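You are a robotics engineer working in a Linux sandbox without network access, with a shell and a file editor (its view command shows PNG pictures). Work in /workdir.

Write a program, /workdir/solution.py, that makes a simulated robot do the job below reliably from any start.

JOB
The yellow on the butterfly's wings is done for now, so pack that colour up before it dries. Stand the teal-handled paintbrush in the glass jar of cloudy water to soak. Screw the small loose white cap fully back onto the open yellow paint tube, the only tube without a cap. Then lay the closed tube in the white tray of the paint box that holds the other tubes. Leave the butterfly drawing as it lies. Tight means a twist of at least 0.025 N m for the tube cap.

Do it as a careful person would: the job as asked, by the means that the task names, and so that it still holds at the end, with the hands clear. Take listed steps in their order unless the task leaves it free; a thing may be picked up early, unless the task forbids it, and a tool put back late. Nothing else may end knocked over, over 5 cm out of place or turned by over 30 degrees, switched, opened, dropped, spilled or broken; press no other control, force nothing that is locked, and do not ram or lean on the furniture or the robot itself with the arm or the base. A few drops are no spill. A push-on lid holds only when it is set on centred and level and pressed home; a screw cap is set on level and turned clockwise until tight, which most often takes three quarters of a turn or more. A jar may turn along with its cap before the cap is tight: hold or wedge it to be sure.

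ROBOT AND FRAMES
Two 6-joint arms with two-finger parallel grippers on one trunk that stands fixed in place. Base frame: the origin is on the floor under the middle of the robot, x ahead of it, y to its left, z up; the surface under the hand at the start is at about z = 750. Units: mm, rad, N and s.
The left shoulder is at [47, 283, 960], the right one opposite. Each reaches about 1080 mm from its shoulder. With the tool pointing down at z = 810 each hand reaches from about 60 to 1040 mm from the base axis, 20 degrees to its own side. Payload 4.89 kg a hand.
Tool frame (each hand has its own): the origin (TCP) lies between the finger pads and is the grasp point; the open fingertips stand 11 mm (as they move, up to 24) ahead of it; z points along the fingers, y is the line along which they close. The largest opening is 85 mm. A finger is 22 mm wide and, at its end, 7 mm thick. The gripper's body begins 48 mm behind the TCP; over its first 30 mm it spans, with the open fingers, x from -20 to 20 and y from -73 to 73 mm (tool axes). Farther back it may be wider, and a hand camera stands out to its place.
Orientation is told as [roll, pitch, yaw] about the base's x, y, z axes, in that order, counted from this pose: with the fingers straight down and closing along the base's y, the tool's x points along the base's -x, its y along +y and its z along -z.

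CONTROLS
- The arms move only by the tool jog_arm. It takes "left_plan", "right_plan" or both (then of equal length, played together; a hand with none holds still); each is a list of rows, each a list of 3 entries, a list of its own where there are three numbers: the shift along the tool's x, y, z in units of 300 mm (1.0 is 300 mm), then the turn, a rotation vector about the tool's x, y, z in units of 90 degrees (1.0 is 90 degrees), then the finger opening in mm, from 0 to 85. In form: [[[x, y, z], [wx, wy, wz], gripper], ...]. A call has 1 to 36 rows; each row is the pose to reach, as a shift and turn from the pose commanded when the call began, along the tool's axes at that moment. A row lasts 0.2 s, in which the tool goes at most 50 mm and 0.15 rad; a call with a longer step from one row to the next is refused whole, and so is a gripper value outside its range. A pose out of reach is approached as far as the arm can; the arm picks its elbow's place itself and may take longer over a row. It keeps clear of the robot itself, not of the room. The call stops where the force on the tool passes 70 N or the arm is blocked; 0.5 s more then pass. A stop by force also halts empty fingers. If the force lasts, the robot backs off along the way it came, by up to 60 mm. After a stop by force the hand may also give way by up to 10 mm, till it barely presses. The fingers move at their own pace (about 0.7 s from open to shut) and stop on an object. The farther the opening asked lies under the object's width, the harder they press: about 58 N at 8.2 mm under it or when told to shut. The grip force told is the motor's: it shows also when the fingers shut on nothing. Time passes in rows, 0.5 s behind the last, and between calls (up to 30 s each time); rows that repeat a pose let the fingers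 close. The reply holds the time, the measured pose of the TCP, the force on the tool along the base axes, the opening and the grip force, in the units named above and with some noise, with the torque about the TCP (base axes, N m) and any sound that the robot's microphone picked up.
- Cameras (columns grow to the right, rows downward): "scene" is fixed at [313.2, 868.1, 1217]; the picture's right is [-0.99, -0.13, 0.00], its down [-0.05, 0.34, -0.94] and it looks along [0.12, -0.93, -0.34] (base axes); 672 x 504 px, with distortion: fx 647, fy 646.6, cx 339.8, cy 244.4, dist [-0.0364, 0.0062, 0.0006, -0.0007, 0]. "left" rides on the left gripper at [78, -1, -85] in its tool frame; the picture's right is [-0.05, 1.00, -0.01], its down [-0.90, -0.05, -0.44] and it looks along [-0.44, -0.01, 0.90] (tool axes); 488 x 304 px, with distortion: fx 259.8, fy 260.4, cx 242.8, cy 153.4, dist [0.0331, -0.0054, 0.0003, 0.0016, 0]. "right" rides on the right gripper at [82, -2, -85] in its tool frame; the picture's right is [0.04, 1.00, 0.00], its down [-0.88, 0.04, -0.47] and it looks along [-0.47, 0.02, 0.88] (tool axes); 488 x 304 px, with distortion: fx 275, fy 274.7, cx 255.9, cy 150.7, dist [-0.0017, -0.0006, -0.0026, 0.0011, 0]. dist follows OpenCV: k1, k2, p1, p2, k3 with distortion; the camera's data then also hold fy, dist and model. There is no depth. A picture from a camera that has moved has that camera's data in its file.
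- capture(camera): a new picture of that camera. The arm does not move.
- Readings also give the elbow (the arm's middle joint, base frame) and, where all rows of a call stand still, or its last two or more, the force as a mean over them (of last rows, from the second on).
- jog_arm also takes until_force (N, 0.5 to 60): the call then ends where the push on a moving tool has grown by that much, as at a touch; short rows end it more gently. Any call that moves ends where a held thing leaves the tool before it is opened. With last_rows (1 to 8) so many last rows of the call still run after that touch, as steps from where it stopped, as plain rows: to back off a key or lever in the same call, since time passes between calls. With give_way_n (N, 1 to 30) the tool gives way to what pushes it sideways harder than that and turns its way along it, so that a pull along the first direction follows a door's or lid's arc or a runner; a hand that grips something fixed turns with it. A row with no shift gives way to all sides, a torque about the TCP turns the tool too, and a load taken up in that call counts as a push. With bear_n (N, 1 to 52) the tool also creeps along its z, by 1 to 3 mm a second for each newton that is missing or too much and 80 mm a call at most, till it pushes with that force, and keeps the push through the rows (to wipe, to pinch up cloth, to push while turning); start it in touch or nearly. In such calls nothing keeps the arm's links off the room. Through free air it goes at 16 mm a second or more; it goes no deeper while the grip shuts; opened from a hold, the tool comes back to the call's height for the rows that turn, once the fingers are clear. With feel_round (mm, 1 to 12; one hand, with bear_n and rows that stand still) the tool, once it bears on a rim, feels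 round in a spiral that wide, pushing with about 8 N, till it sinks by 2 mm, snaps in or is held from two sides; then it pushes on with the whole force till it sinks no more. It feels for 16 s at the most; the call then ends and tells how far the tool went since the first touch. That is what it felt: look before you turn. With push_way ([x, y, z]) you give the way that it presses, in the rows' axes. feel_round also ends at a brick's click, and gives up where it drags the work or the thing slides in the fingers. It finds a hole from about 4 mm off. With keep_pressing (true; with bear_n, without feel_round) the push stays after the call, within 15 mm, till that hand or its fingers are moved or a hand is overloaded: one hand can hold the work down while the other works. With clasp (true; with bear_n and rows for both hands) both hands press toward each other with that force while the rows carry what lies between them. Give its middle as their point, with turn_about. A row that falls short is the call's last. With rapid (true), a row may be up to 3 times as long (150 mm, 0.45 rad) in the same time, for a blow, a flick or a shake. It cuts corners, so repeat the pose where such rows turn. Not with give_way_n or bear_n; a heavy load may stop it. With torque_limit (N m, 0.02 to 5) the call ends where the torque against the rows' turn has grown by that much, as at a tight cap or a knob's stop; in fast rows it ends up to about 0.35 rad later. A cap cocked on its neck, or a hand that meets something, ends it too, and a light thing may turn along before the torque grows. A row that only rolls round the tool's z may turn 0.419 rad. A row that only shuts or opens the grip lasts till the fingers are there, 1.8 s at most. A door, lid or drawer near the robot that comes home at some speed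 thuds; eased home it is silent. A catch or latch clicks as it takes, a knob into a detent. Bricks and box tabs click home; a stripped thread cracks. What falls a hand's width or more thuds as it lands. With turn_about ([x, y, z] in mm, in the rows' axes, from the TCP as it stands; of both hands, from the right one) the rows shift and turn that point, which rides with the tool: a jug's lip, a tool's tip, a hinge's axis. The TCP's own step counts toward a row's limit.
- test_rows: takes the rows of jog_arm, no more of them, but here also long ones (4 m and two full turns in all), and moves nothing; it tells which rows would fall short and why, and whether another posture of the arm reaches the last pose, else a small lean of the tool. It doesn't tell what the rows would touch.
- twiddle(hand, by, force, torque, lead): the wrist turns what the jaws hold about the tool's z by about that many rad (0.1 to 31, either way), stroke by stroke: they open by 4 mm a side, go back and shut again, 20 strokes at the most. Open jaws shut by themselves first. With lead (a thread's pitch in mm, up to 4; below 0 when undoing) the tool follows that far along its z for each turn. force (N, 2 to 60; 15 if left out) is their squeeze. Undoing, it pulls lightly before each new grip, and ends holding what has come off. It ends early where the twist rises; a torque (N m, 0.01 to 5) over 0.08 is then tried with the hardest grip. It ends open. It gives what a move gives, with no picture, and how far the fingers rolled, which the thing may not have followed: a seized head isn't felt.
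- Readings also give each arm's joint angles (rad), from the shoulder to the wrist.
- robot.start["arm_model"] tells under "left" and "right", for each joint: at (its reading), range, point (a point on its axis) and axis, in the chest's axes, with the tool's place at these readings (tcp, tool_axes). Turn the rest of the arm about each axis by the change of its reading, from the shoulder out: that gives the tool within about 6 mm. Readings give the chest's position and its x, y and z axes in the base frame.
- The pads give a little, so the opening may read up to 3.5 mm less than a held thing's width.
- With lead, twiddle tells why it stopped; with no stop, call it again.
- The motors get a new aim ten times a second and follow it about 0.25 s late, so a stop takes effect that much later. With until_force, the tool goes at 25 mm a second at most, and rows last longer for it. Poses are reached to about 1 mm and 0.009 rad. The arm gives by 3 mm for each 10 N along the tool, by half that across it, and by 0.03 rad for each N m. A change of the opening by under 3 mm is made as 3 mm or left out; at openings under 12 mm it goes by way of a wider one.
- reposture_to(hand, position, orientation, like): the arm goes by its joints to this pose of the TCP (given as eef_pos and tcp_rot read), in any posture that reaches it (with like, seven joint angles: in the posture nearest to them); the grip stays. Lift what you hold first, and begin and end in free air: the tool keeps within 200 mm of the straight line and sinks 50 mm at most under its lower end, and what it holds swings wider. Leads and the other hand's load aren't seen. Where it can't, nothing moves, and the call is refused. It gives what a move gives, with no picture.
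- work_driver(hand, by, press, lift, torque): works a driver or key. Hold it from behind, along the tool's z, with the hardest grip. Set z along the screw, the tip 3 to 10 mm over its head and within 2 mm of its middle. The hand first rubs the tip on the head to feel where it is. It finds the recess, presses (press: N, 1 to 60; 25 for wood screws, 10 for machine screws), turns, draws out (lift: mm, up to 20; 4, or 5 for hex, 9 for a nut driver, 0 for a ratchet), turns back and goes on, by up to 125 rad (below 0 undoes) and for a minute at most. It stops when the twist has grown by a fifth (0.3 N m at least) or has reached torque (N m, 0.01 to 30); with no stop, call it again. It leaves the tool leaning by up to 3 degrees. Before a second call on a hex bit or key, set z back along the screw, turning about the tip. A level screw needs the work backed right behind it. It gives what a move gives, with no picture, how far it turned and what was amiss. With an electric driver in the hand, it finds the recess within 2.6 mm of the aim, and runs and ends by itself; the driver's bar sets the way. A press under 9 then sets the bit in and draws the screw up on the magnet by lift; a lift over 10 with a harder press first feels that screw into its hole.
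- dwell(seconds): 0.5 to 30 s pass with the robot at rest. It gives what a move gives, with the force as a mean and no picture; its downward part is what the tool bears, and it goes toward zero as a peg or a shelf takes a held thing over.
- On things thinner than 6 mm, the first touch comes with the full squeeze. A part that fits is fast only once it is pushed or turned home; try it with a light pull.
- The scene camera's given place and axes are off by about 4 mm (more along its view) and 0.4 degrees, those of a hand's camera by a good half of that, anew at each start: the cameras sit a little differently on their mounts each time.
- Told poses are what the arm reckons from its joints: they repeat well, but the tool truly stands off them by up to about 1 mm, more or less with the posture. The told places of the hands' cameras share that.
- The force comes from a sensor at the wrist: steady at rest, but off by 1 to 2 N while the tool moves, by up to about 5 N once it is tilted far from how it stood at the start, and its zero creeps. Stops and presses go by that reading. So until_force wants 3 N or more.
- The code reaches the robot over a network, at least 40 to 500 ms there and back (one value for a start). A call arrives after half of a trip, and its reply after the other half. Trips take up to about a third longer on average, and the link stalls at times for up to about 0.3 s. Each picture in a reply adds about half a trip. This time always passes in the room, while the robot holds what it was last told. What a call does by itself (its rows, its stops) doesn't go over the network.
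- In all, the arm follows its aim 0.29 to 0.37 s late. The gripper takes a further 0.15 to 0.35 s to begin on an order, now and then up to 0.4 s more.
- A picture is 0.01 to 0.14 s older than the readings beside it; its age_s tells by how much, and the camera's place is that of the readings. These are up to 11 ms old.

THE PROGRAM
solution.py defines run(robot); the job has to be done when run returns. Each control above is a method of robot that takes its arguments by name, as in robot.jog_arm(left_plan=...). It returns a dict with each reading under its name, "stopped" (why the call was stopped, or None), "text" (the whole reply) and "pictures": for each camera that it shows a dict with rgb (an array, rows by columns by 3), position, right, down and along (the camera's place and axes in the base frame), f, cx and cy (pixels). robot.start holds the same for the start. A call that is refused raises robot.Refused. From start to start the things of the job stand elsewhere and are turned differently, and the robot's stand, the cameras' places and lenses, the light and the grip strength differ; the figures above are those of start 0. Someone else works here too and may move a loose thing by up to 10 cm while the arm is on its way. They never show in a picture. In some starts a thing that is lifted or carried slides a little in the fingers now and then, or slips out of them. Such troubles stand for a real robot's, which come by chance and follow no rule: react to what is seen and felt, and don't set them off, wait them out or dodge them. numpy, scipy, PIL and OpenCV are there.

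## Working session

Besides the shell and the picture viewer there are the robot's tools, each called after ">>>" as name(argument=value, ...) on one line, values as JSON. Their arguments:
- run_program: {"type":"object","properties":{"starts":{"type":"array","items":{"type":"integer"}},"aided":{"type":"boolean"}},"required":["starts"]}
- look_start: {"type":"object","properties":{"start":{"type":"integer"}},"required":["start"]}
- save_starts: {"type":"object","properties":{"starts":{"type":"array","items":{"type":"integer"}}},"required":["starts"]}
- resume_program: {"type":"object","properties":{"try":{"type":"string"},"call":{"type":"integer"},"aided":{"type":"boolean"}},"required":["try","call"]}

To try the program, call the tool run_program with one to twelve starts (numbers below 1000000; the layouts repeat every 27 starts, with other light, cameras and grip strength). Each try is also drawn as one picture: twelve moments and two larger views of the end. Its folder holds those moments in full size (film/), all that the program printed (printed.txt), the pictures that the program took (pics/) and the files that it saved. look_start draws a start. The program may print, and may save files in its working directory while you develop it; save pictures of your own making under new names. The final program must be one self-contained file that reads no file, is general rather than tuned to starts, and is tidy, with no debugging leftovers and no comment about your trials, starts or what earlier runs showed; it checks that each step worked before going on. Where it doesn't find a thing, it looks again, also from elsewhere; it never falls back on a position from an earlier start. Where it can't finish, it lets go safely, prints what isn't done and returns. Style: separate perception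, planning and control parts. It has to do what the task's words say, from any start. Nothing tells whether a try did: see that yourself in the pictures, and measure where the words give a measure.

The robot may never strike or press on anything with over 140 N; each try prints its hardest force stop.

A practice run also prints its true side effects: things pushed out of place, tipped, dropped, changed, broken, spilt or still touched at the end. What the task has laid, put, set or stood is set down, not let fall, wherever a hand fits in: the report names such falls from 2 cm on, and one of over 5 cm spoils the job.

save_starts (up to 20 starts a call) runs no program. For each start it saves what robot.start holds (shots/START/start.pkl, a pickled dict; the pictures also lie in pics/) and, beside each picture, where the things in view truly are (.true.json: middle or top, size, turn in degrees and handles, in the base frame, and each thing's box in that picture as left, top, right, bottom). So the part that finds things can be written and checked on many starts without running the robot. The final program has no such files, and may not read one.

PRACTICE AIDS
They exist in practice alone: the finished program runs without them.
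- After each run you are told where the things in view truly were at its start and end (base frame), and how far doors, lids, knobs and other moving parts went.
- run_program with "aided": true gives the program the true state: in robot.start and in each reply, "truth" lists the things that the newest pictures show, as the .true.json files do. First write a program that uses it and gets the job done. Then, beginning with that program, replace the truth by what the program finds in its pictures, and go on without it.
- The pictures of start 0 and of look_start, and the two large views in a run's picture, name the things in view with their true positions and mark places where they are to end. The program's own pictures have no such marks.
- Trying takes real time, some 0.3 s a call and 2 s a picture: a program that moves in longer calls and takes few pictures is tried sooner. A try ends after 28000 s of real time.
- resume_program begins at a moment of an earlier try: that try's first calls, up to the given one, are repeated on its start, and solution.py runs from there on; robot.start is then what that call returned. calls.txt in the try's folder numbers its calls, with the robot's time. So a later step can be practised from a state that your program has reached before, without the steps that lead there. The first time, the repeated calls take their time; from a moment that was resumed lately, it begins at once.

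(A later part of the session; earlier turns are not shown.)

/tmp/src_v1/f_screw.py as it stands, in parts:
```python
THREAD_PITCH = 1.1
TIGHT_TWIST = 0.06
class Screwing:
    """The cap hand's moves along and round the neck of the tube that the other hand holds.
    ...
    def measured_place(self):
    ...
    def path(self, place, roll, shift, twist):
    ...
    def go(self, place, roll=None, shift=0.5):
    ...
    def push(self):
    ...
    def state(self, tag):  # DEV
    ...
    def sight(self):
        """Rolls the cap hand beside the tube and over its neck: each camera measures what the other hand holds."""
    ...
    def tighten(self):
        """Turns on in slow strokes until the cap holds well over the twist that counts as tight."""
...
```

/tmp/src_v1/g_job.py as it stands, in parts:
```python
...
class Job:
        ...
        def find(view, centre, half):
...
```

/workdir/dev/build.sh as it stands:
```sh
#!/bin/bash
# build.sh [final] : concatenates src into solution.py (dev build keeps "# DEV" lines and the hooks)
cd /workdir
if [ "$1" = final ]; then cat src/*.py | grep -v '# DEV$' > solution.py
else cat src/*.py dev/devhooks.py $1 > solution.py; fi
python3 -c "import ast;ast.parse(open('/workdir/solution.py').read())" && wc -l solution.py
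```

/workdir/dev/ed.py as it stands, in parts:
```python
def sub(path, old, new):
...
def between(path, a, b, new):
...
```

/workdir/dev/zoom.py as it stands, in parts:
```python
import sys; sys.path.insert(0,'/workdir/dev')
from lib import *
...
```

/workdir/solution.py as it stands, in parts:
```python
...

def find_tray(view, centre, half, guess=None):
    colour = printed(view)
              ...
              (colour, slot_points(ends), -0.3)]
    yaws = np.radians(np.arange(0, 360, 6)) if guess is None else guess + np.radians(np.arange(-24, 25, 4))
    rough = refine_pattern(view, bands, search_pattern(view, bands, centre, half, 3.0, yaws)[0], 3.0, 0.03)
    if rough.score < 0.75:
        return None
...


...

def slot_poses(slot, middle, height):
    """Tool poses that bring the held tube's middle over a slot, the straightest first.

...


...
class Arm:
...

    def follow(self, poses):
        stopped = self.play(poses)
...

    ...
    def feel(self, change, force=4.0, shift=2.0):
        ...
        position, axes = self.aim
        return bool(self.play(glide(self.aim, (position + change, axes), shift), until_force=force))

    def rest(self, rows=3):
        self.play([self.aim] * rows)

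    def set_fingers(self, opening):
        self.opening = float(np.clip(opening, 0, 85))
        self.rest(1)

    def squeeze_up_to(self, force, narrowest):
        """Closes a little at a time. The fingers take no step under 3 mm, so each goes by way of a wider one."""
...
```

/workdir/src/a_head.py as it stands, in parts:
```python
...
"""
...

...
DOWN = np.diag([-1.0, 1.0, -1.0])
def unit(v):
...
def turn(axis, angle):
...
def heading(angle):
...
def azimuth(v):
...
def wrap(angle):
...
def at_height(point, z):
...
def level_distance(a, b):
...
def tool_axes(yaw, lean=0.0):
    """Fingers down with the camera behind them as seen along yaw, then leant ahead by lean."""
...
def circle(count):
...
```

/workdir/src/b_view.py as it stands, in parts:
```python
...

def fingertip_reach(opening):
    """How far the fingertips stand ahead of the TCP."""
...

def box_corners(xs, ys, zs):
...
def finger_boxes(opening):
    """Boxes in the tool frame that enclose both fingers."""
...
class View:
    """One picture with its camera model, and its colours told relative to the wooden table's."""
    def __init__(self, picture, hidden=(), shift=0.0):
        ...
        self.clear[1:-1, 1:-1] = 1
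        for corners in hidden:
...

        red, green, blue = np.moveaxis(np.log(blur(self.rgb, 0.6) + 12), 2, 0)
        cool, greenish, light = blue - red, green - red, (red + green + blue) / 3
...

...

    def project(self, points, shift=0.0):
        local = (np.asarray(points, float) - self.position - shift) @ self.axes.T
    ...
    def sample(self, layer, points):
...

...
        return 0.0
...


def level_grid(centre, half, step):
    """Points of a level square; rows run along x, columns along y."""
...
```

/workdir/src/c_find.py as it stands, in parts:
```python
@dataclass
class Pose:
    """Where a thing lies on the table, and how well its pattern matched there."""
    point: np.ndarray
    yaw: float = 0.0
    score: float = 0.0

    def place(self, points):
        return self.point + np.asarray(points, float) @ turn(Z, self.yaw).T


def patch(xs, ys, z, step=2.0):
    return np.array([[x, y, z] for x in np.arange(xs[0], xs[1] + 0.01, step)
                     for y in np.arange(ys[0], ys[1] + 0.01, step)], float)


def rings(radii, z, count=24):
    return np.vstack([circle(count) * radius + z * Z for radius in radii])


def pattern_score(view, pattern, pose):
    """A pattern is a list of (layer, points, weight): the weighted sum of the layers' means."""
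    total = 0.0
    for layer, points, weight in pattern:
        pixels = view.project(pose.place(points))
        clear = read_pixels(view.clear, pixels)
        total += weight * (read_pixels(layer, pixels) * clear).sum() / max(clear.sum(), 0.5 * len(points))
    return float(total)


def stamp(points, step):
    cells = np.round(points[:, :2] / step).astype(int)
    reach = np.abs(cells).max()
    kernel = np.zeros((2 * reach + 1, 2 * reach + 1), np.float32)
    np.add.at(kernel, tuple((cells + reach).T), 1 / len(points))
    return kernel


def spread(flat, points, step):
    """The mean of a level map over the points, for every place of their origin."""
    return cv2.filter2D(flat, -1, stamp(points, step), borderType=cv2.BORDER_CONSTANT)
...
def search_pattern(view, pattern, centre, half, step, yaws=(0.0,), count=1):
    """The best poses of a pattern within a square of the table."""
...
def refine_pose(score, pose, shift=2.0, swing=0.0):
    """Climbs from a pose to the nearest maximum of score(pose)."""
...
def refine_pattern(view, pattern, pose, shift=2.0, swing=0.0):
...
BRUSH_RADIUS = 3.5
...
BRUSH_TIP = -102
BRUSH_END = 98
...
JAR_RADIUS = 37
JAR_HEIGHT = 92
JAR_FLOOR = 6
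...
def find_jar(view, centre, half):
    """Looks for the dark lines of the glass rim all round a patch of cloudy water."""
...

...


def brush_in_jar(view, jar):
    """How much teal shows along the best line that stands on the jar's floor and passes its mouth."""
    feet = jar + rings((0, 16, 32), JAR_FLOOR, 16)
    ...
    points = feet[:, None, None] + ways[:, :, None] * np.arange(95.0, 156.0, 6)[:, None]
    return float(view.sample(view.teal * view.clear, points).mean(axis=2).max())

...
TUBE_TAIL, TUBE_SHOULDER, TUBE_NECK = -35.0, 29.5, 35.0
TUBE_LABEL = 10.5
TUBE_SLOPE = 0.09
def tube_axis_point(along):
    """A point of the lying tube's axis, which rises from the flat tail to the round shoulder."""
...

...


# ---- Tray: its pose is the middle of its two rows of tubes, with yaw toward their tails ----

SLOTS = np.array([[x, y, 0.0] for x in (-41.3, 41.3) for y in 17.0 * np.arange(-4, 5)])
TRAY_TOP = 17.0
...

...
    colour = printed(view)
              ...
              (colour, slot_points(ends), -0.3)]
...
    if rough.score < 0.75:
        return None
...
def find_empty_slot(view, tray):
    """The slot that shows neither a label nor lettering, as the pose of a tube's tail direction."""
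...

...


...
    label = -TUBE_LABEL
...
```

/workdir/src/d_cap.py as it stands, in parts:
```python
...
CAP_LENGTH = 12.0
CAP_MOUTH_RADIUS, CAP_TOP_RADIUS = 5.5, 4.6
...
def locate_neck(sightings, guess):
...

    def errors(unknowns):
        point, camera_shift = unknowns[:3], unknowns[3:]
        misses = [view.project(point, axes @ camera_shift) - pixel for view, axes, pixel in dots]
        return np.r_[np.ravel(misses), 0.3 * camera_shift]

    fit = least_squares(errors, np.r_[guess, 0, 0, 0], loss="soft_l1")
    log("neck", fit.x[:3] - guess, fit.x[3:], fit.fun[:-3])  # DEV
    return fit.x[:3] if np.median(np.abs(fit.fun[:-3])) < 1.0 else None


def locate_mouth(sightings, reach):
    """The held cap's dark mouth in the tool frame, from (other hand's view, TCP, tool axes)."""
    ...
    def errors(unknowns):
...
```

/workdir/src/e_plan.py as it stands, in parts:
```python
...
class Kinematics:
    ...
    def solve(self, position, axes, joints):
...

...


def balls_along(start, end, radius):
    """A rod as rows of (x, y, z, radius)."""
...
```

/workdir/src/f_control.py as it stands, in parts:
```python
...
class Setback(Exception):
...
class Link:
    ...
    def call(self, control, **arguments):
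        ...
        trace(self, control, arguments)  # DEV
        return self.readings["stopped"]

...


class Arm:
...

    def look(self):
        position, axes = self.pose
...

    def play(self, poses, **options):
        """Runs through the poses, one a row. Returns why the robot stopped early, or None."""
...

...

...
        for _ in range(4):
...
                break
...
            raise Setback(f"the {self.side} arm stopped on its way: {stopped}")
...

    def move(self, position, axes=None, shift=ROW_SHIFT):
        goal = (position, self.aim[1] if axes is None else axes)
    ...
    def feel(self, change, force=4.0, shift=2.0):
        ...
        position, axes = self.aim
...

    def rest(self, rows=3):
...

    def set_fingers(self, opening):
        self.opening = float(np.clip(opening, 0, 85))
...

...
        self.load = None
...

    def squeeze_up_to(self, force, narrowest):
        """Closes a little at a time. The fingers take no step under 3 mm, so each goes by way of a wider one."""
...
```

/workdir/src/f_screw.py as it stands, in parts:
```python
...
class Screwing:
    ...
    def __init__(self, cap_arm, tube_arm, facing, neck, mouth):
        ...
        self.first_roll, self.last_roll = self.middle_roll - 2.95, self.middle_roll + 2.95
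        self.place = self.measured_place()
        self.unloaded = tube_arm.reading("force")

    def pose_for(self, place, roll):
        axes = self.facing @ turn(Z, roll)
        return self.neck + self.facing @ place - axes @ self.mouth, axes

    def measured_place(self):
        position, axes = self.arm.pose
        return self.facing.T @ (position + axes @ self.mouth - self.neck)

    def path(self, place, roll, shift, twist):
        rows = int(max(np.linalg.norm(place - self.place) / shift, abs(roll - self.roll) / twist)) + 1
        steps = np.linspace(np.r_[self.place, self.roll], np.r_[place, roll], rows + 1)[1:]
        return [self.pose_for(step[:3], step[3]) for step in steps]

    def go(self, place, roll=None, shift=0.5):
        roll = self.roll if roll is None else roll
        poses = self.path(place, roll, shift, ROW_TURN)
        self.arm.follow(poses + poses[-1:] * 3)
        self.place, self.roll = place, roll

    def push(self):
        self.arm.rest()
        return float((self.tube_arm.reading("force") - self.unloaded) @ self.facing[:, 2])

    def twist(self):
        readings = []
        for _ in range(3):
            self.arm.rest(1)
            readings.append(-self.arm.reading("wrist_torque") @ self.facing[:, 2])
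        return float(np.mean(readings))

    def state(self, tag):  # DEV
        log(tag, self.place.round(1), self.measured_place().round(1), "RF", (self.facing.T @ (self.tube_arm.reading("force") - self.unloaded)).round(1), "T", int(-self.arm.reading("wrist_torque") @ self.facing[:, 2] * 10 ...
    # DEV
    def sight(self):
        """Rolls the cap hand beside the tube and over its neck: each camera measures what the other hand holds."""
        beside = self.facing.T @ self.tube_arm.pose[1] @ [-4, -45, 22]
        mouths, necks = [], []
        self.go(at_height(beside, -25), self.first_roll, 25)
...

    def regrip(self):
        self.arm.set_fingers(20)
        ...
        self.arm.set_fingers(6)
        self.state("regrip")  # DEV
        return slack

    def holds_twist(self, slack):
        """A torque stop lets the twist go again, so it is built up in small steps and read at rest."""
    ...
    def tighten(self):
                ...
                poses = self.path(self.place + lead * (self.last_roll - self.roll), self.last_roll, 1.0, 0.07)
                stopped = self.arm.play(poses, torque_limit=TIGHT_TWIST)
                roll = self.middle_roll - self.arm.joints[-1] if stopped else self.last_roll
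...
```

```bash
cd /workdir && cp -r src /tmp/src_v1 && python3 - <<'E'
import sys; sys.path.insert(0,'dev')
from ed import *

# ---------- view
sub('b_view.py','''        for corners in hidden:
            outline = cv2.convexHull(self.project(corners).round().astype(np.int32))
            cv2.fillConvexPoly(self.clear, outline, 0)
''','''        for corners in hidden:
            self.hide(corners)
''')
sub('b_view.py','''    def project(self, points, shift=0.0):''','''    def hide(self, corners):
        """Leaves a convex body, and what lies behind it, out of all searches."""
        cv2.fillConvexPoly(self.clear, cv2.convexHull(self.project(corners).round().astype(np.int32)), 0)

    def project(self, points, shift=0.0):''')
sub('b_view.py','''def level_grid(''','''def likeness(view, points, other_view, other_points):
    """The correlation of the colours that two views show at corresponding points."""
    seen = view.sample(view.clear, points) * other_view.sample(other_view.clear, other_points) > 0.99
    if seen.sum() < 100:
        return 0.0
    first, second = view.sample(view.rgb, points[seen]), other_view.sample(other_view.rgb, other_points[seen])
    first, second = first - first.mean(axis=0), second - second.mean(axis=0)
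    return float((first * second).sum() / max(np.linalg.norm(first) * np.linalg.norm(second), 1.0))


def level_grid(''')

# ---------- find
sub('c_find.py','''def brush_in_jar(''','''def jar_stayed(before, after, jar):
    """Whether two pictures of the fixed camera show the same where the jar's water is."""
    across = heading(azimuth(jar - before.position) + np.pi / 2)
    points = jar + patch((-JAR_RADIUS - 12, JAR_RADIUS + 12), (-20, 60), 0) @ [across, Z, X]
    return likeness(before, points, after, points) > 0.8


def brush_in_jar(''')
sub('c_find.py','''# ---- Tray: its pose''','''def wears_cap(view, tube):
    """The bare neck is half as wide as the cap, and shorter."""
    points = patch((TUBE_NECK + 1, TUBE_NECK + 6), (-3, 3), tube_axis_point(TUBE_NECK)[2], 1)
    log("wears cap", pattern_score(view, [(view.grey, points, 1.0)], tube))  # DEV
    return pattern_score(view, [(view.grey, points, 1.0)], tube) > 0.6


# ---- Tray: its pose''')
open('src/c_find.py','a').write('''def tray_stayed(before, after, tray):
    """Whether a later view shows the tray where an earlier one did."""
    points = patch((-92, 92), (-92, 92), TRAY_TOP - 4)
    known = tray.place(points)
    fit = refine_pose(lambda pose: likeness(before, known, after, pose.place(points)), tray, 2.0, 0.02)
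    log("tray again", fit, fit.point - tray.point)  # DEV
    return fit.score > 0.6 and np.linalg.norm(fit.place(SLOTS) - tray.place(SLOTS), axis=1).max() < 4


def lies_in_slot(view, slot):
    """Whether a yellow label shows in line with the slot, and white beyond both its ends."""
    label = -TUBE_LABEL
    pattern = [(view.yellow, patch((label - 11, label + 11), (-4, 4), 13), 1.0),
               (view.yellow, np.vstack([patch((label + x, label + x + 4), (-4, 4), 13) for x in (-23, 19)]), -1.0)]
    score = max(pattern_score(view, pattern, Pose(slot.place(x * X), slot.yaw)) for x in range(-6, 7, 2))
    log("in slot", score)  # DEV
    return score > 0.6


''')
sub('c_find.py','def find_tray(view, centre, half, guess=None):','def find_tray(view, centre, half):')
sub('c_find.py','''    yaws = np.radians(np.arange(0, 360, 6)) if guess is None else guess + np.radians(np.arange(-24, 25, 4))
    rough = refine_pattern(view, bands, search_pattern(view, bands, centre, half, 3.0, yaws)[0], 3.0, 0.03)
''','''    rough = search_pattern(view, bands, centre, half, 3.0, np.radians(np.arange(0, 360, 6)))[0]
    rough = refine_pattern(view, bands, rough, 3.0, 0.03)
''')

# ---------- cap
between('d_cap.py','''    def errors(unknowns):
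        mouth, camera_shift''',None,'''    def errors(unknowns):
        mouth, camera_shift = unknowns[:3], unknowns[3:]
        misses = [view.project(position + axes @ mouth, camera_shift) - pixel for view, position, axes, pixel in dots]
        return np.r_[np.ravel(misses), 0.15 * camera_shift, 0.05 * (mouth[2] - reach)]

    fit = least_squares(errors, np.r_[reach * Z, 0, 0, 0], loss="soft_l1")
    log("mouth", fit.x[:3] - reach * Z, fit.x[3:], fit.fun[:-4])  # DEV
    return fit.x[:3] if np.median(np.abs(fit.fun[:-4])) < 1.0 else None


''')

# ---------- plan
between('e_plan.py','def slot_poses',None,'''@dataclass
class Grasp:
    """How to take a thing that lies on the table. Lengths count from its pose, along its yaw."""
    name: str
    find: object
    ends: tuple
    width: float
    along: float
    yaws: tuple
    gap: float
    force: float
    hover: float = 65.0

    def hover_poses(self, pose):
        return [(pose.place(self.hover * Z), tool_axes(pose.yaw + yaw)) for yaw in np.radians(self.yaws)]


BRUSH = Grasp("brush", find_brush, (BRUSH_TIP, BRUSH_END), 6.5, along=28, yaws=(0, 180), gap=0, force=15, hover=115)
OPEN_TUBE = Grasp("tube", find_tube, (TUBE_TAIL, TUBE_NECK), 15, along=16, yaws=(0, 180), gap=0.3, force=5.5)
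CLOSED_TUBE = replace(OPEN_TUBE, ends=(TUBE_TAIL, TUBE_SHOULDER + CAP_LENGTH), yaws=(180, 0), gap=1.5, force=12)
STANDING_CAP = Grasp("cap", find_cap, (-6, 6), 10.5, along=0, yaws=(-45, 0, -90, 45), gap=2.5, force=20)
LYING_CAP = replace(STANDING_CAP, along=-12.5, yaws=(0, 180), gap=0.5)


@dataclass
class Load:
    """What a hand holds, and the tool pose at which it lay on the table."""
    grasp: Grasp
    pose: Pose
    home: tuple

    def in_hand(self, points):
        """Points of the thing in the tool frame."""
        position, axes = self.home
        return (self.pose.place(points) - position) @ axes

    @property
    def box(self):
        half = self.grasp.width / 2 + 4
        return self.in_hand(box_corners(np.add(self.grasp.ends, (-4, 4)), (-half, half), (-4, 2 * half - 4)))

    @property
    def balls(self):
        radius = self.grasp.width / 2
        return balls_along(*self.in_hand([[end, 0, radius] for end in self.grasp.ends]), radius)

    def turned_round(self):
        """Tool poses that lay the thing where it was, but the other way round."""
        position, axes = self.home
        spins = [turn(Z, angle) for angle in np.radians([180, 160, -160, 140, -140, 120, -120])]
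        return [(self.pose.point + spin @ (position - self.pose.point), spin @ axes) for spin in spins]


HOLDING_TILT = np.radians(58)
HOLDING_AXES = turn(X, HOLDING_TILT) @ tool_axes(np.pi / 2)


def facing_axes(slope):
    """Axes of the left hand in line with a thing that the right hand holds up, and that lay with this slope."""
    return turn(X, HOLDING_TILT + slope - np.pi / 2) @ DOWN


''')
sub('a_head.py','from dataclasses import dataclass','from dataclasses import dataclass, replace')

# ---------- control
sub('f_control.py','''        return self.readings["stopped"]
''','''        return self.readings["stopped"]

    def picture(self, camera):
        return self.robot.capture(camera=camera)["pictures"][camera]
''')
between('f_control.py','    def look(self):','    def play(','''    def look(self):
        position, axes = self.pose
        boxes = finger_boxes(self.width) + ([self.load.box] if self.load else [])
        return View(self.link.picture(self.side), [box @ axes.T + position for box in boxes], axes @ self.camera_shift)

''')
between('f_control.py','    def follow(self, poses):','    def move(','''    def check_load(self):
        if self.load and not self.holding:
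            name, self.load = self.load.grasp.name, None
            raise Setback(f"the {name} is not in the fingers")

    def follow(self, poses, **options):
        """Runs through the poses; tells whether the force or torque limit among the options ended that."""
        for _ in range(4):
            stopped = self.play(poses, **options)
            self.check_load()
            if not stopped or "left the tool" not in stopped:
                break
            poses = poses[nearest(poses, self.aim):]
        if stopped and "asked" not in stopped:
            raise Setback(f"the {self.side} arm stopped on its way: {stopped}")
        return bool(stopped)

''')
sub('f_control.py','return bool(self.play(glide(self.aim, (position + change, axes), shift), until_force=force))','return self.follow(glide(self.aim, (position + change, axes), shift), until_force=force)')
sub('f_control.py','''        self.play([self.aim] * rows)
''','''        self.follow([self.aim] * rows)
''')
sub('f_control.py','''        self.rest(1)

''','''        self.play([self.aim])

    def release(self):
        self.load = None
        self.set_fingers(self.width + 7)

''')
sub('e_plan.py','''def balls_along(''','''def nearest(poses, pose):
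    return int(np.argmin([np.linalg.norm(position - pose[0]) + 200 * np.linalg.norm(axes - pose[1])
                          for position, axes in poses]))


def balls_along(''')
E
cat > dev/devhooks.py <<'E'


import pickle, time
_LOG = []
def _fmt(a):
    if isinstance(a, Pose): return f"<{np.round(a.point, 1).tolist()} {np.degrees(a.yaw):.1f}d s={a.score:.2f}>"
    if isinstance(a, np.ndarray): return str(np.round(a.astype(float), 2).tolist())
    if isinstance(a, (float, np.floating)): return f"{a:.2f}"
    return str(a)
def log(*a):
    _LOG.append(" ".join(_fmt(x) for x in a))
    with open("log.txt", "a") as f: f.write(_LOG[-1] + "\n")
_print = print
def print(*a):
    log("PRINT", *a); _print(*a)
_N = [0]
def trace(link, control, arguments):
    _N[0] += 1
    r = link.readings
    extra = [l[:160] for l in r["text"].split("\n") if l and not l.startswith(("left_", "right_", "chest", "clock", "left joints", "right joints"))]
    if extra: log(f"   [{_N[0]} t={r['clock']}]", *extra, "| w", r["left_gripper_width"], r["right_gripper_width"], "f", r["left_grasp_force"], r["right_grasp_force"])
    with open("trace.txt", "a") as f:
        f.write(f"{_N[0]} t={r['clock']} {list(arguments)} " + " ".join(f"{s[0].upper()} {r[s+'_eef_pos']} F{r[s+'_force']} w{r[s+'_gripper_width']} g{r[s+'_grasp_force']}" for s in ("left", "right")) + f" {r['stopped'] or ''}\n")
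_picture, _view_init, _LAST = Link.picture, View.__init__, {}
def _pic(self, camera):
    _N[0] += 1
    log(f"   [{_N[0]} picture {camera}]")
    _LAST.update(side=camera, readings={k: v for k, v in self.readings.items() if k not in ("pictures", "text")})
    return _picture(self, camera)
def _init(self, picture, hidden=(), shift=0.0):
    with open(f"view_{_N[0]:03d}.pkl", "wb") as f:
        pickle.dump(dict(picture=picture, fingers=hidden, shift=shift, **_LAST), f)
    _view_init(self, picture, hidden, shift)
Link.picture, View.__init__ = _pic, _init
E
grep -n "stopped" runs/016_start0/calls.txt | head -3; head -c 600 runs/016_start0/calls.txt; grep -rh "stopped" runs/00[2-9]*/printed.txt | head -3 | cut -c1-300
```

```text
1 2.5 s jog_arm
2 2.6 s capture
3 4.2 s jog_arm
4 4.3 s capture
5 8.3 s jog_arm
6 8.3 s capture
7 9.7 s jog_arm
8 12.4 s jog_arm
9 13.5 s jog_arm
10 14.7 s jog_arm
11 15.8 s jog_arm
12 16.9 s jog_arm
13 18.2 s jog_arm
14 19.8 s jog_arm
15 21.1 s jog_arm
16 22.2 s jog_arm
17 23.6 s jog_arm
18 24.9 s jog_arm
19 26.9 s jog_arm
20 26.9 s capture
21 29.9 s jog_arm
22 29.9 s capture
23 34.9 s jog_arm
24 35.0 s capture
25 36.3 s jog_arm
26 37.6 s jog_arm
27 37.7 s capture
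28 39.3 s jog_arm
29 43.6 s jog_arm
30 43.7 s capture
31 45.5 s jog_arm
32 48.6 s jog_arm
33 48.7 s capture
34 50.4 s jog_arm
35 5dict_keys(['stopped', 'text', 'clock', 'left_eef_pos', 'left_tcp_rot', 'left_force', 'left_wrist_torque', 'left_gripper_width', 'left_grasp_force', 'left_joint angles', 'left_elbow', 'right_eef_pos', 'right_tcp_rot', 'right_force', 'right_wrist_torque', 'right_gripper_width', 'right_grasp_force', 'r
dict_keys(['stopped', 'text', 'taken', 'truth', 'pictures'])
touch85 right pos [393.8 -19.6 752.5] cmd [393.8 -19.6 752.5] rot [0.002, -0.002, 0.066] F [-0.2, 0.2, 0.9] T [-0.04, -0.06, 0.01] w 85.2 gf 0.5 stop stopped in row 14 (right hand): the force on the tool changed by as much as was asked; the commanded pose now lies on the row's line, as far along as 
```

```bash
cd /workdir && python3 - <<'E'
import sys; sys.path.insert(0,'dev')
from ed import *
sub('f_screw.py','''        self.arm.follow(poses + poses[-1:] * 3)
        self.place, self.roll = place, roll
''','''        self.arm.follow(poses + poses[-1:] * 3)
        self.place, self.roll = place, roll
        self.tube_arm.check_load()
''')
between('f_screw.py','''        self.place = self.measured_place()

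    def touch''','    def regrip','''        self.place = self.measured_place()
        position, axes = self.tube_arm.pose
        log("neck in hand", axes.T @ (neck - position))  # DEV
        self.deepest = (position - neck) @ axes[:, 0] - FINGER_HALF_WIDTH + mouth[2] - fingertip_reach(0) - 1
        if self.deepest < TUBE_NECK - TUBE_SHOULDER + 1:
            raise Setback("tube and cap sit too deep in the fingers")

    def bear(self):
        while self.push() < 1.2:
            if self.place[2] > min(self.deepest, 9):
                raise Setback("the cap did not meet the neck")
            self.go(self.place + 0.6 * Z)
        self.state("bear")  # DEV

    def touch(self, place):
        """Comes down through place until the cap bears lightly; tells how deep that is."""
        self.go(at_height(self.place, place[2] - 2.5), shift=4)
        self.go(place - 2.5 * Z, self.first_roll)
        self.arm.trim(*self.pose_for(self.place, self.roll), 0.3)
        self.arm.rest(5)
        self.unloaded = self.tube_arm.reading("force")
        self.go(place)
        self.bear()
        return self.measured_place()[2]

    def turn_to(self, roll):
        """Turns clockwise, following the thread under a light push."""
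        for roll in np.linspace(self.roll, roll, int(roll - self.roll) + 2)[1:]:
            feed = THREAD_PITCH * (roll - self.roll) / (2 * np.pi) + np.clip(0.2 * (2.0 - self.push()), -0.4, 0.4)
            self.go(self.place + feed * Z, roll)
            self.state("turn")  # DEV

    def catches(self):
        """Gives the cap a quarter turn, then tells by a light pull whether the thread has caught."""
        for _ in range(2):
            self.turn_to(self.roll + 0.8)
            self.bear()
        for _ in range(5):
            self.go(self.place - 0.6 * Z)
            self.state("pull")  # DEV
            if self.push() < -1.3:
                self.go(self.place + 0.7 * Z)
                return True
        return False

    def start_thread(self):
        """The cap goes over the neck only within half a millimetre, so it is also tried round about."""
        for radius in (0.6, 1.0):
            self.sight()
            start = -3.0
            for offset in np.vstack([np.zeros(3), radius * circle(5)]):
                start = min(self.touch(offset + start * Z), 0) - 1
                self.tube_arm.look()  # DEV
                if self.catches():
                    self.arm.load = None
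                    self.turn_to(self.last_roll)
                    return
            self.go(at_height(self.place, -25), shift=5)
        raise Setback("the cap's thread did not catch")

''')
sub('f_screw.py','''        self.unloaded = tube_arm.reading("force")

    def pose_for''','''        self.unloaded = tube_arm.reading("force")
        self.deepest = 0.0

    def pose_for''')
sub('f_screw.py','''        self.state("regrip")  # DEV
''','''        self.state("regrip")  # DEV
        if not self.arm.holding or self.arm.width < 2 * CAP_TOP_RADIUS - 1.5:
            raise Setback("the fingers missed the cap")
''')
sub('f_screw.py','stopped = self.arm.play(poses, torque_limit=TIGHT_TWIST)','stopped = self.arm.follow(poses, torque_limit=TIGHT_TWIST)')
sub('b_view.py','def fingertip_reach','FINGER_HALF_WIDTH = 11.0\n\n\ndef fingertip_reach')
E
cat > src/g_bench.py <<'E'
NOMINAL_TABLE = 750.0
SURVEY_HEIGHT, CRUISE_HEIGHT = 310.0, 65.0


class Bench:
    """Both arms at the table, with what is known of its height and of the tall things on it."""

    def __init__(self, robot):
        self.link = Link(robot)
        self.left, self.right = Arm(self.link, "left"), Arm(self.link, "right")
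        self.table, self.table_felt = NOMINAL_TABLE, False
        self.standing = {}

    def spot(self, x, y, height=0.0):
        return np.array([x, y, self.table + height], float)

    def on_table(self, point):
        return at_height(point, self.table)

    def travel(self, arm, poses):
        """Goes to the first of the poses to which there is a clear way."""
        other = self.right if arm is self.left else self.left
        obstacles = np.vstack([placed(HAND_BALLS, *other.pose), *self.standing.values()])
        body = np.vstack([HAND_BALLS, arm.load.balls]) if arm.load else HAND_BALLS
        for pose in poses:
            route = plan_route(arm.kinematics, arm.joints, arm.aim, pose, body, obstacles, self.table + CRUISE_HEIGHT)
            if route:
                arm.follow(route + [pose])
                return
        raise Setback(f"the {arm.side} hand has no clear way")

    def set_aside(self, arm):
        side = 1 if arm is self.left else -1
        self.travel(arm, [(self.spot(450, side * 380, SURVEY_HEIGHT), tool_axes(0))])

    def look_down(self, arm, point, height, yaw=0.0):
        yaws = yaw + np.radians([0, 30, -30, 60, -60, 100, -100])
        position = at_height(point, self.table + height)
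        if not arm.load:
            arm.opening = 85 if height > 2 * JAR_HEIGHT else 50
        self.travel(arm, [(position, tool_axes(each, lean)) for each in yaws for lean in (0, 0.15, 0.3)])
        return arm.look()

    def locate(self, arm, name, find, spots, height):
        """Surveys the table from spot after spot, and goes down to that height to make sure of a find."""
        for x, y in spots:
            survey = self.look_down(arm, (x, y), SURVEY_HEIGHT)
            for _ in range(3):
                glimpse = find(survey, self.spot(x + 60, y), 260)
                log("survey", name, glimpse)  # DEV
                if glimpse is None:
                    break
                seen = find(self.look_down(arm, glimpse.point, height), glimpse.point, 130)
                log("close", name, seen)  # DEV
                if seen:
                    return seen
                survey.hide(glimpse.point + rings([15], 5))
        raise Setback(f"the {name} is nowhere to be seen")

    def look_again(self, arm, grasp, pose):
        seen = grasp.find(arm.look(), self.on_table(pose.point), 130)
        log("again", grasp.name, seen)  # DEV
        if seen is None:
            raise Setback(f"the {grasp.name} is no longer where it was seen")
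        return seen

    def calibrate(self, arm, grasp, pose):
        """Corrects the camera's place on the hand until a thing shows at one place from two sides."""
        sightings = []
        for yaw in np.radians([135, 0] if arm is self.right else [-135, 0]):
            self.travel(arm, [(pose.place(grasp.hover * Z), tool_axes(yaw + more)) for more in (0, 0.5, -0.5, 1, -1)])
            sightings.append((self.look_again(arm, grasp, pose).point[:2], arm.pose[1][:2, :2]))
        (first, first_axes), (second, second_axes) = sightings
        if level_distance(first, second) > 15:
            raise Setback(f"the {grasp.name} has moved")
        arm.camera_shift[:2] += np.linalg.solve(first_axes - second_axes, second - first)
        log("camera shift", arm.camera_shift)  # DEV

    def home_in(self, arm, grasp, pose):
        """Hovers over a thing, turned as for the grasp, until it is seen where it was expected."""
        arm.opening = 50
        for _ in range(4):
            self.travel(arm, grasp.hover_poses(pose))
            expected, pose = pose, self.look_again(arm, grasp, pose)
            if level_distance(pose.point, expected.point) < 10 and abs(wrap(pose.yaw - expected.yaw)) < 0.2:
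                return pose
        raise Setback(f"the {grasp.name} does not lie still")

    def straddle(self, arm, grasp, point, axes):
        """Lowers the open fingers to the table round a point, then lifts them by what they grow in closing."""
        arm.opening = grasp.width + 17
        reach = fingertip_reach(arm.opening)
        above = at_height(point, self.table + reach + 17)
        arm.move(above, axes)
        arm.trim(above, axes, 0.7)
        touched = arm.feel(-(21 if self.table_felt else 35) * Z)
        level = arm.pose[0][2] - reach
        log("touch", touched, level, self.table)  # DEV
        if not touched or abs(level - self.table) > (2.5 if self.table_felt else 15):
            self.table_felt = False
            raise Setback("the fingers did not come down on the table")
        self.table, self.table_felt = level, True
        grip = at_height(point, level + fingertip_reach(grasp.width) + grasp.gap)
        arm.move(grip, axes)
        arm.trim(grip, axes)

    def pick_up(self, arm, grasp, pose):
        """Takes the thing under the hand, and tells whether the hand had to come from its other side."""
        yaw = min(np.radians(grasp.yaws), key=lambda each: np.linalg.norm(tool_axes(pose.yaw + each) - arm.aim[1]))
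        self.straddle(arm, grasp, pose.place(grasp.along * X), tool_axes(pose.yaw + yaw))
        arm.set_fingers(grasp.width + 5)
        arm.set_fingers(grasp.width + 1.5)
        arm.squeeze_up_to(grasp.force, grasp.width - 4)
        log("grip", grasp.name, arm.opening, arm.width, arm.squeeze, arm.reading("force"))  # DEV
        arm.load = Load(grasp, Pose(self.on_table(pose.point), pose.yaw), arm.pose)
        arm.move_by(20 * Z, 7)
        return abs(wrap(yaw - np.radians(grasp.yaws[0]))) > 3

    def take(self, arm, grasp, pose):
        """Picks a thing up. If the hand cannot get at it the right way round, it first turns it on the table."""
        for _ in range(2):
            pose = self.home_in(arm, grasp, pose)
            if not self.pick_up(arm, grasp, pose):
                return
            self.put_down(arm, arm.load.turned_round())
        raise Setback(f"the hand cannot get at the {grasp.name}")

    def put_down(self, arm, poses):
        self.travel(arm, [(position + 12 * Z, axes) for position, axes in poses])
        arm.feel(-20 * Z, 3.0, 1.5)
        log("put down", arm.pose[0] - self.table * Z, arm.reading("force"))  # DEV
        arm.release()
        arm.move_by(30 * Z, 10)

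    def let_go(self):
        """Puts what the hands hold back where it lay, and moves both out of the way."""
        for arm in sorted((self.left, self.right), key=lambda each: each.load is not None):
            with suppress(Setback):
                if arm is self.left and arm.load and self.right.load:
                    self.make_room(arm.load.pose.point)
            with suppress(Setback):
                if arm.load:
                    self.put_down(arm, [arm.load.home])
            with suppress(Setback):
                if arm.load:
                    arm.feel((self.table - arm.aim[0][2]) * Z, shift=4)
            with suppress(Setback):
                arm.release()
                self.set_aside(arm)

    def make_room(self, point):
        """Keeps the right hand low with its load, and clear of a point that the left hand has to reach."""
        self.travel(self.right, [(self.spot(450, min(point[1] - 190, -250), 75), tool_axes(np.pi / 2))])


E
git rm -q --cached src/g_job.py 2>/dev/null; rm src/g_job.py; cat > src/h_job.py <<'E'
# ======================================================================================
# The job
# ======================================================================================

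ATTEMPTS = 7
LEFT_SPOTS = [(360, 270), (600, 300), (360, 480), (380, 40), (620, 60), (600, 520)]
MIDDLE_SPOTS = [(420, -60), (330, -220), (600, -100), (350, 100), (600, 120), (560, -330)]
RIGHT_SPOTS = [(790, -320), (720, -460), (740, -100), (520, -350)]
BRUSH_LEAN = np.radians(26)


# ---- The brush goes into the jar ----

def note_jar(bench, jar):
    bench.standing["jar"] = np.vstack([np.c_[jar + rings([JAR_RADIUS - 14], height, 8), np.full(8, 17.0)]
                                       for height in (20, 50, JAR_HEIGHT - 12)])


def bring_brush_over(bench, jar, tip):
    """Holds the bristles over the jar's mouth, with the handle leaning away from the middle of the table."""
    arm, doubted = bench.left, False
    for _ in range(5):
        yaws = azimuth(jar - bench.spot(520, -100)) + np.radians([0, -20, 20, -40, 40, -60, 60, -80, -100])
        bench.travel(arm, [(jar + 70 * heading(yaw - np.pi / 2) + 170 * Z, tool_axes(yaw)) for yaw in yaws])
        before = View(bench.link.picture("scene"))
        seen = find_jar(arm.look(), jar, 150)
        log("jar", seen)  # DEV
        if seen is None:
            break
        moved, jar = level_distance(seen.point, jar), seen.point
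        note_jar(bench, jar)
        if moved < 25:
            entries = [tool_axes(yaw, np.pi / 2 - BRUSH_LEAN) for yaw in yaws]
            bench.travel(arm, [(jar + (JAR_HEIGHT + 15) * Z - axes @ tip, axes) for axes in entries])
            if (doubted and moved < 6) or jar_stayed(before, View(bench.link.picture("scene")), jar):
                return jar
            doubted = True
    raise Setback("the jar is no longer where it was seen")


def soak_brush(bench):
    arm = bench.left
    jar = bench.locate(arm, "jar", find_jar, LEFT_SPOTS, 260).point
    note_jar(bench, jar)
    if "brush" in bench.standing and brush_in_jar(arm.look(), jar):
        return
    bench.standing.pop("brush", None)
    bench.take(arm, BRUSH, bench.locate(arm, "brush", find_brush, LEFT_SPOTS, 170))
    tip, end = arm.load.in_hand([[along, 0, BRUSH_RADIUS] for along in BRUSH.ends])
    jar = bring_brush_over(bench, bench.on_table(jar), tip)

    axes = arm.aim[1]
    foot = jar - 22 * unit(at_height(axes[:, 2], 0)) + (JAR_FLOOR + 2) * Z
    entry, inside = arm.aim[0], foot - axes @ tip
    bench.standing["brush"] = balls_along(foot, inside + axes @ end, 20)
    arm.feel(inside - entry, shift=5)
    log("inserted", arm.pose[0] - inside, arm.width, arm.squeeze)  # DEV
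    arm.look()  # DEV
    if arm.pose[0][2] > inside[2] + 18:
        arm.move(entry, shift=15)
        del bench.standing["brush"]
        raise Setback("the brush did not go down into the jar")
    arm.release()
    arm.set_fingers(40)
    arm.move_by(-60 * axes[:, 2], 20)
    if not brush_in_jar(bench.look_down(arm, jar, 280), jar):
        raise Setback("the brush does not show in the jar")


# ---- The cap goes onto the tube ----

def hold_up(bench, point, slope):
    """The right hand holds a point of its load up toward the left hand. Returns where that point then is."""
    facing, meeting = facing_axes(slope), bench.spot(450, -140, 80)
    in_hand = bench.right.load.in_hand(point)
    bench.travel(bench.left, [(meeting + HOLDING_AXES @ in_hand - 85 * facing[:, 2], facing)])
    bench.travel(bench.right, [(meeting, HOLDING_AXES)])
    position, axes = bench.right.pose
    return position + axes @ in_hand


def stand_up_lying_cap(bench, cap):
    """The right hand takes the cap by its mouth and hands its top to the left, which stands it on the table."""
    left, right = bench.left, bench.right
    bench.travel(right, LYING_CAP.hover_poses(cap))
    if bench.pick_up(right, LYING_CAP, cap):
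        bench.put_down(right, right.load.turned_round())
        return
    bench.make_room(cap.point)
    beyond_pads = hold_up(bench, [LYING_CAP.along + FINGER_HALF_WIDTH + 2, 0, 5], 0.0)
    left.set_fingers(22)
    inward = left.aim[1][:, 2]
    left.move(beyond_pads - (fingertip_reach(0) + 12) * inward, shift=15)
    left.feel(12 * inward)
    right.look(), left.look()  # DEV
    left.set_fingers(13)
    left.set_fingers(7)
    log("handed", left.width, left.squeeze, left.reading("force"))  # DEV
    if left.holding:
        right.release()
        left.load = Load(STANDING_CAP, cap, (cap.place((fingertip_reach(0) + 6) * Z), tool_axes(-0.5)))
    left.move_by(-60 * inward, 10)
    bench.let_go()


def topple_cap(bench, cap):
    arm = bench.right
    bench.take(arm, replace(STANDING_CAP, yaws=(-90, -45, 0)), cap)
    position, axes = arm.load.home
    leant = axes @ turn(Y, np.radians(-50))
    bench.put_down(arm, [(cap.place(9 * Z) - fingertip_reach(0) * leant[:, 2], leant)])


def ready_cap(bench):
    """Finds the loose cap and sees to it that it stands on its mouth."""
    cap = bench.locate(bench.right, "cap", find_cap, MIDDLE_SPOTS, STANDING_CAP.hover)
    return cap


def close_tube(bench):
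    left, right = bench.left, bench.right
    bench.set_aside(left)
    tube = bench.locate(right, "tube", find_tube, MIDDLE_SPOTS, OPEN_TUBE.hover)
    capped = wears_cap(right.look(), tube)
    bench.calibrate(right, OPEN_TUBE, tube)
    cap = None if capped else ready_cap(bench)
    bench.take(right, OPEN_TUBE, tube)
    bench.make_room((cap or tube).point)
    if cap:
        bench.calibrate(left, STANDING_CAP, cap)
        bench.take(left, STANDING_CAP, cap)

    neck = hold_up(bench, tube_axis_point(TUBE_NECK), TUBE_SLOPE)
    screwing = Screwing(left, right, facing_axes(TUBE_SLOPE), neck, (fingertip_reach(0) + STANDING_CAP.gap) * Z)
    try:
        if capped:
            screwing.reach_over_cap()
        else:
            screwing.start_thread()
        right.set_fingers(right.opening - 3.0)
        screwing.state("firm")  # DEV
        screwing.tighten()
    finally:
        if not left.load:
            left.set_fingers(22)
        left.move_by(-60 * left.aim[1][:, 2], 15)
    right.look()  # DEV
    bench.set_aside(left)
    bench.put_down(right, right.load.turned_round() + [right.load.home])


# ---- The tube goes into the tray ----

def stow_tube(bench):
    arm = bench.right
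    tray = bench.locate(arm, "tray", find_tray, RIGHT_SPOTS, 190)
    overview = arm.look()
    slot = find_empty_slot(overview, tray)
    log("slot", slot)  # DEV
    if slot is None:
        raise Setback("the tray shows no empty slot")
    bench.take(arm, CLOSED_TUBE, bench.locate(arm, "tube", find_tube, MIDDLE_SPOTS, CLOSED_TUBE.hover))
    over_slot, axes = slot.place(-CLOSED_TUBE.along * X), tool_axes(slot.yaw)
    bench.travel(arm, [(over_slot + 80 * Z, axes)])
    if not tray_stayed(overview, arm.look(), tray):
        raise Setback("the tray is no longer where it was seen")
    lowest = over_slot + (TRAY_TOP + fingertip_reach(arm.width)) * Z
    arm.move(lowest + 10 * Z, shift=15)
    arm.trim(lowest + 10 * Z, axes)
    touched = arm.feel(-10 * Z)
    log("lowered", touched, arm.pose[0] - lowest, arm.width, arm.squeeze, arm.reading("force"))  # DEV
    arm.look()  # DEV
    arm.release()
    arm.move_by(30 * Z, 10)
    if not lies_in_slot(bench.look_down(arm, slot.point, 110, slot.yaw), slot):
        raise Setback("the tube does not show in its slot")


def persist(bench, step):
    """Tries a step until it has worked; after a setback the hands let go and it starts afresh."""
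    for _ in range(ATTEMPTS):
        try:
            step(bench)
            return True
        except Setback as setback:
            print(f"Setback: {setback}.")
            bench.let_go()
    return False


def run(robot):
    bench = Bench(robot)
    if not persist(bench, soak_brush):
        print("Not done: the brush does not stand in the jar.")
    if not persist(bench, close_tube):
        print("Not done: the tube is not closed, and not in its tray.")
    elif not persist(bench, stow_tube):
        print("Not done: the tube is closed, but not in its tray.")
    bench.let_go()
E
python3 - <<'E'
import sys; sys.path.insert(0,'/workdir/dev')
from ed import *
sub('a_head.py','from dataclasses import','from contextlib import suppress\nfrom dataclasses import')
sub('c_find.py','''    """How much teal shows along the best line that stands on the jar's floor and passes its mouth."""''','''    """Whether teal shows along some line that stands on the jar's floor and passes its mouth."""''')
sub('c_find.py','''    return float(view.sample(view.teal * view.clear, points).mean(axis=2).max())''','''    log("brush in jar", view.sample(view.teal * view.clear, points).mean(axis=2).max())  # DEV
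    return view.sample(view.teal * view.clear, points).mean(axis=2).max() > 0.7''')
sub('c_find.py','''    return likeness(before, points, after, points) > 0.8''','''    log("jar stayed", likeness(before, points, after, points))  # DEV
    return likeness(before, points, after, points) > 0.8''')
sub('f_screw.py','''    def regrip(self):''','''    def reach_over_cap(self):
        """Brings the open fingers round a cap that is on the thread already."""
        self.arm.set_fingers(22)
        self.go(-12 * Z, shift=15)
        self.go(3.5 * Z, shift=2)

    def regrip(self):''')
E
dev/build.sh
```

```text
1451 solution.py
```

```bash
cd /workdir && sed -i 's/find_brush, LEFT_SPOTS, 170)/find_brush, LEFT_SPOTS, 200)/' src/h_job.py && dev/build.sh
```

```text
1451 solution.py
```

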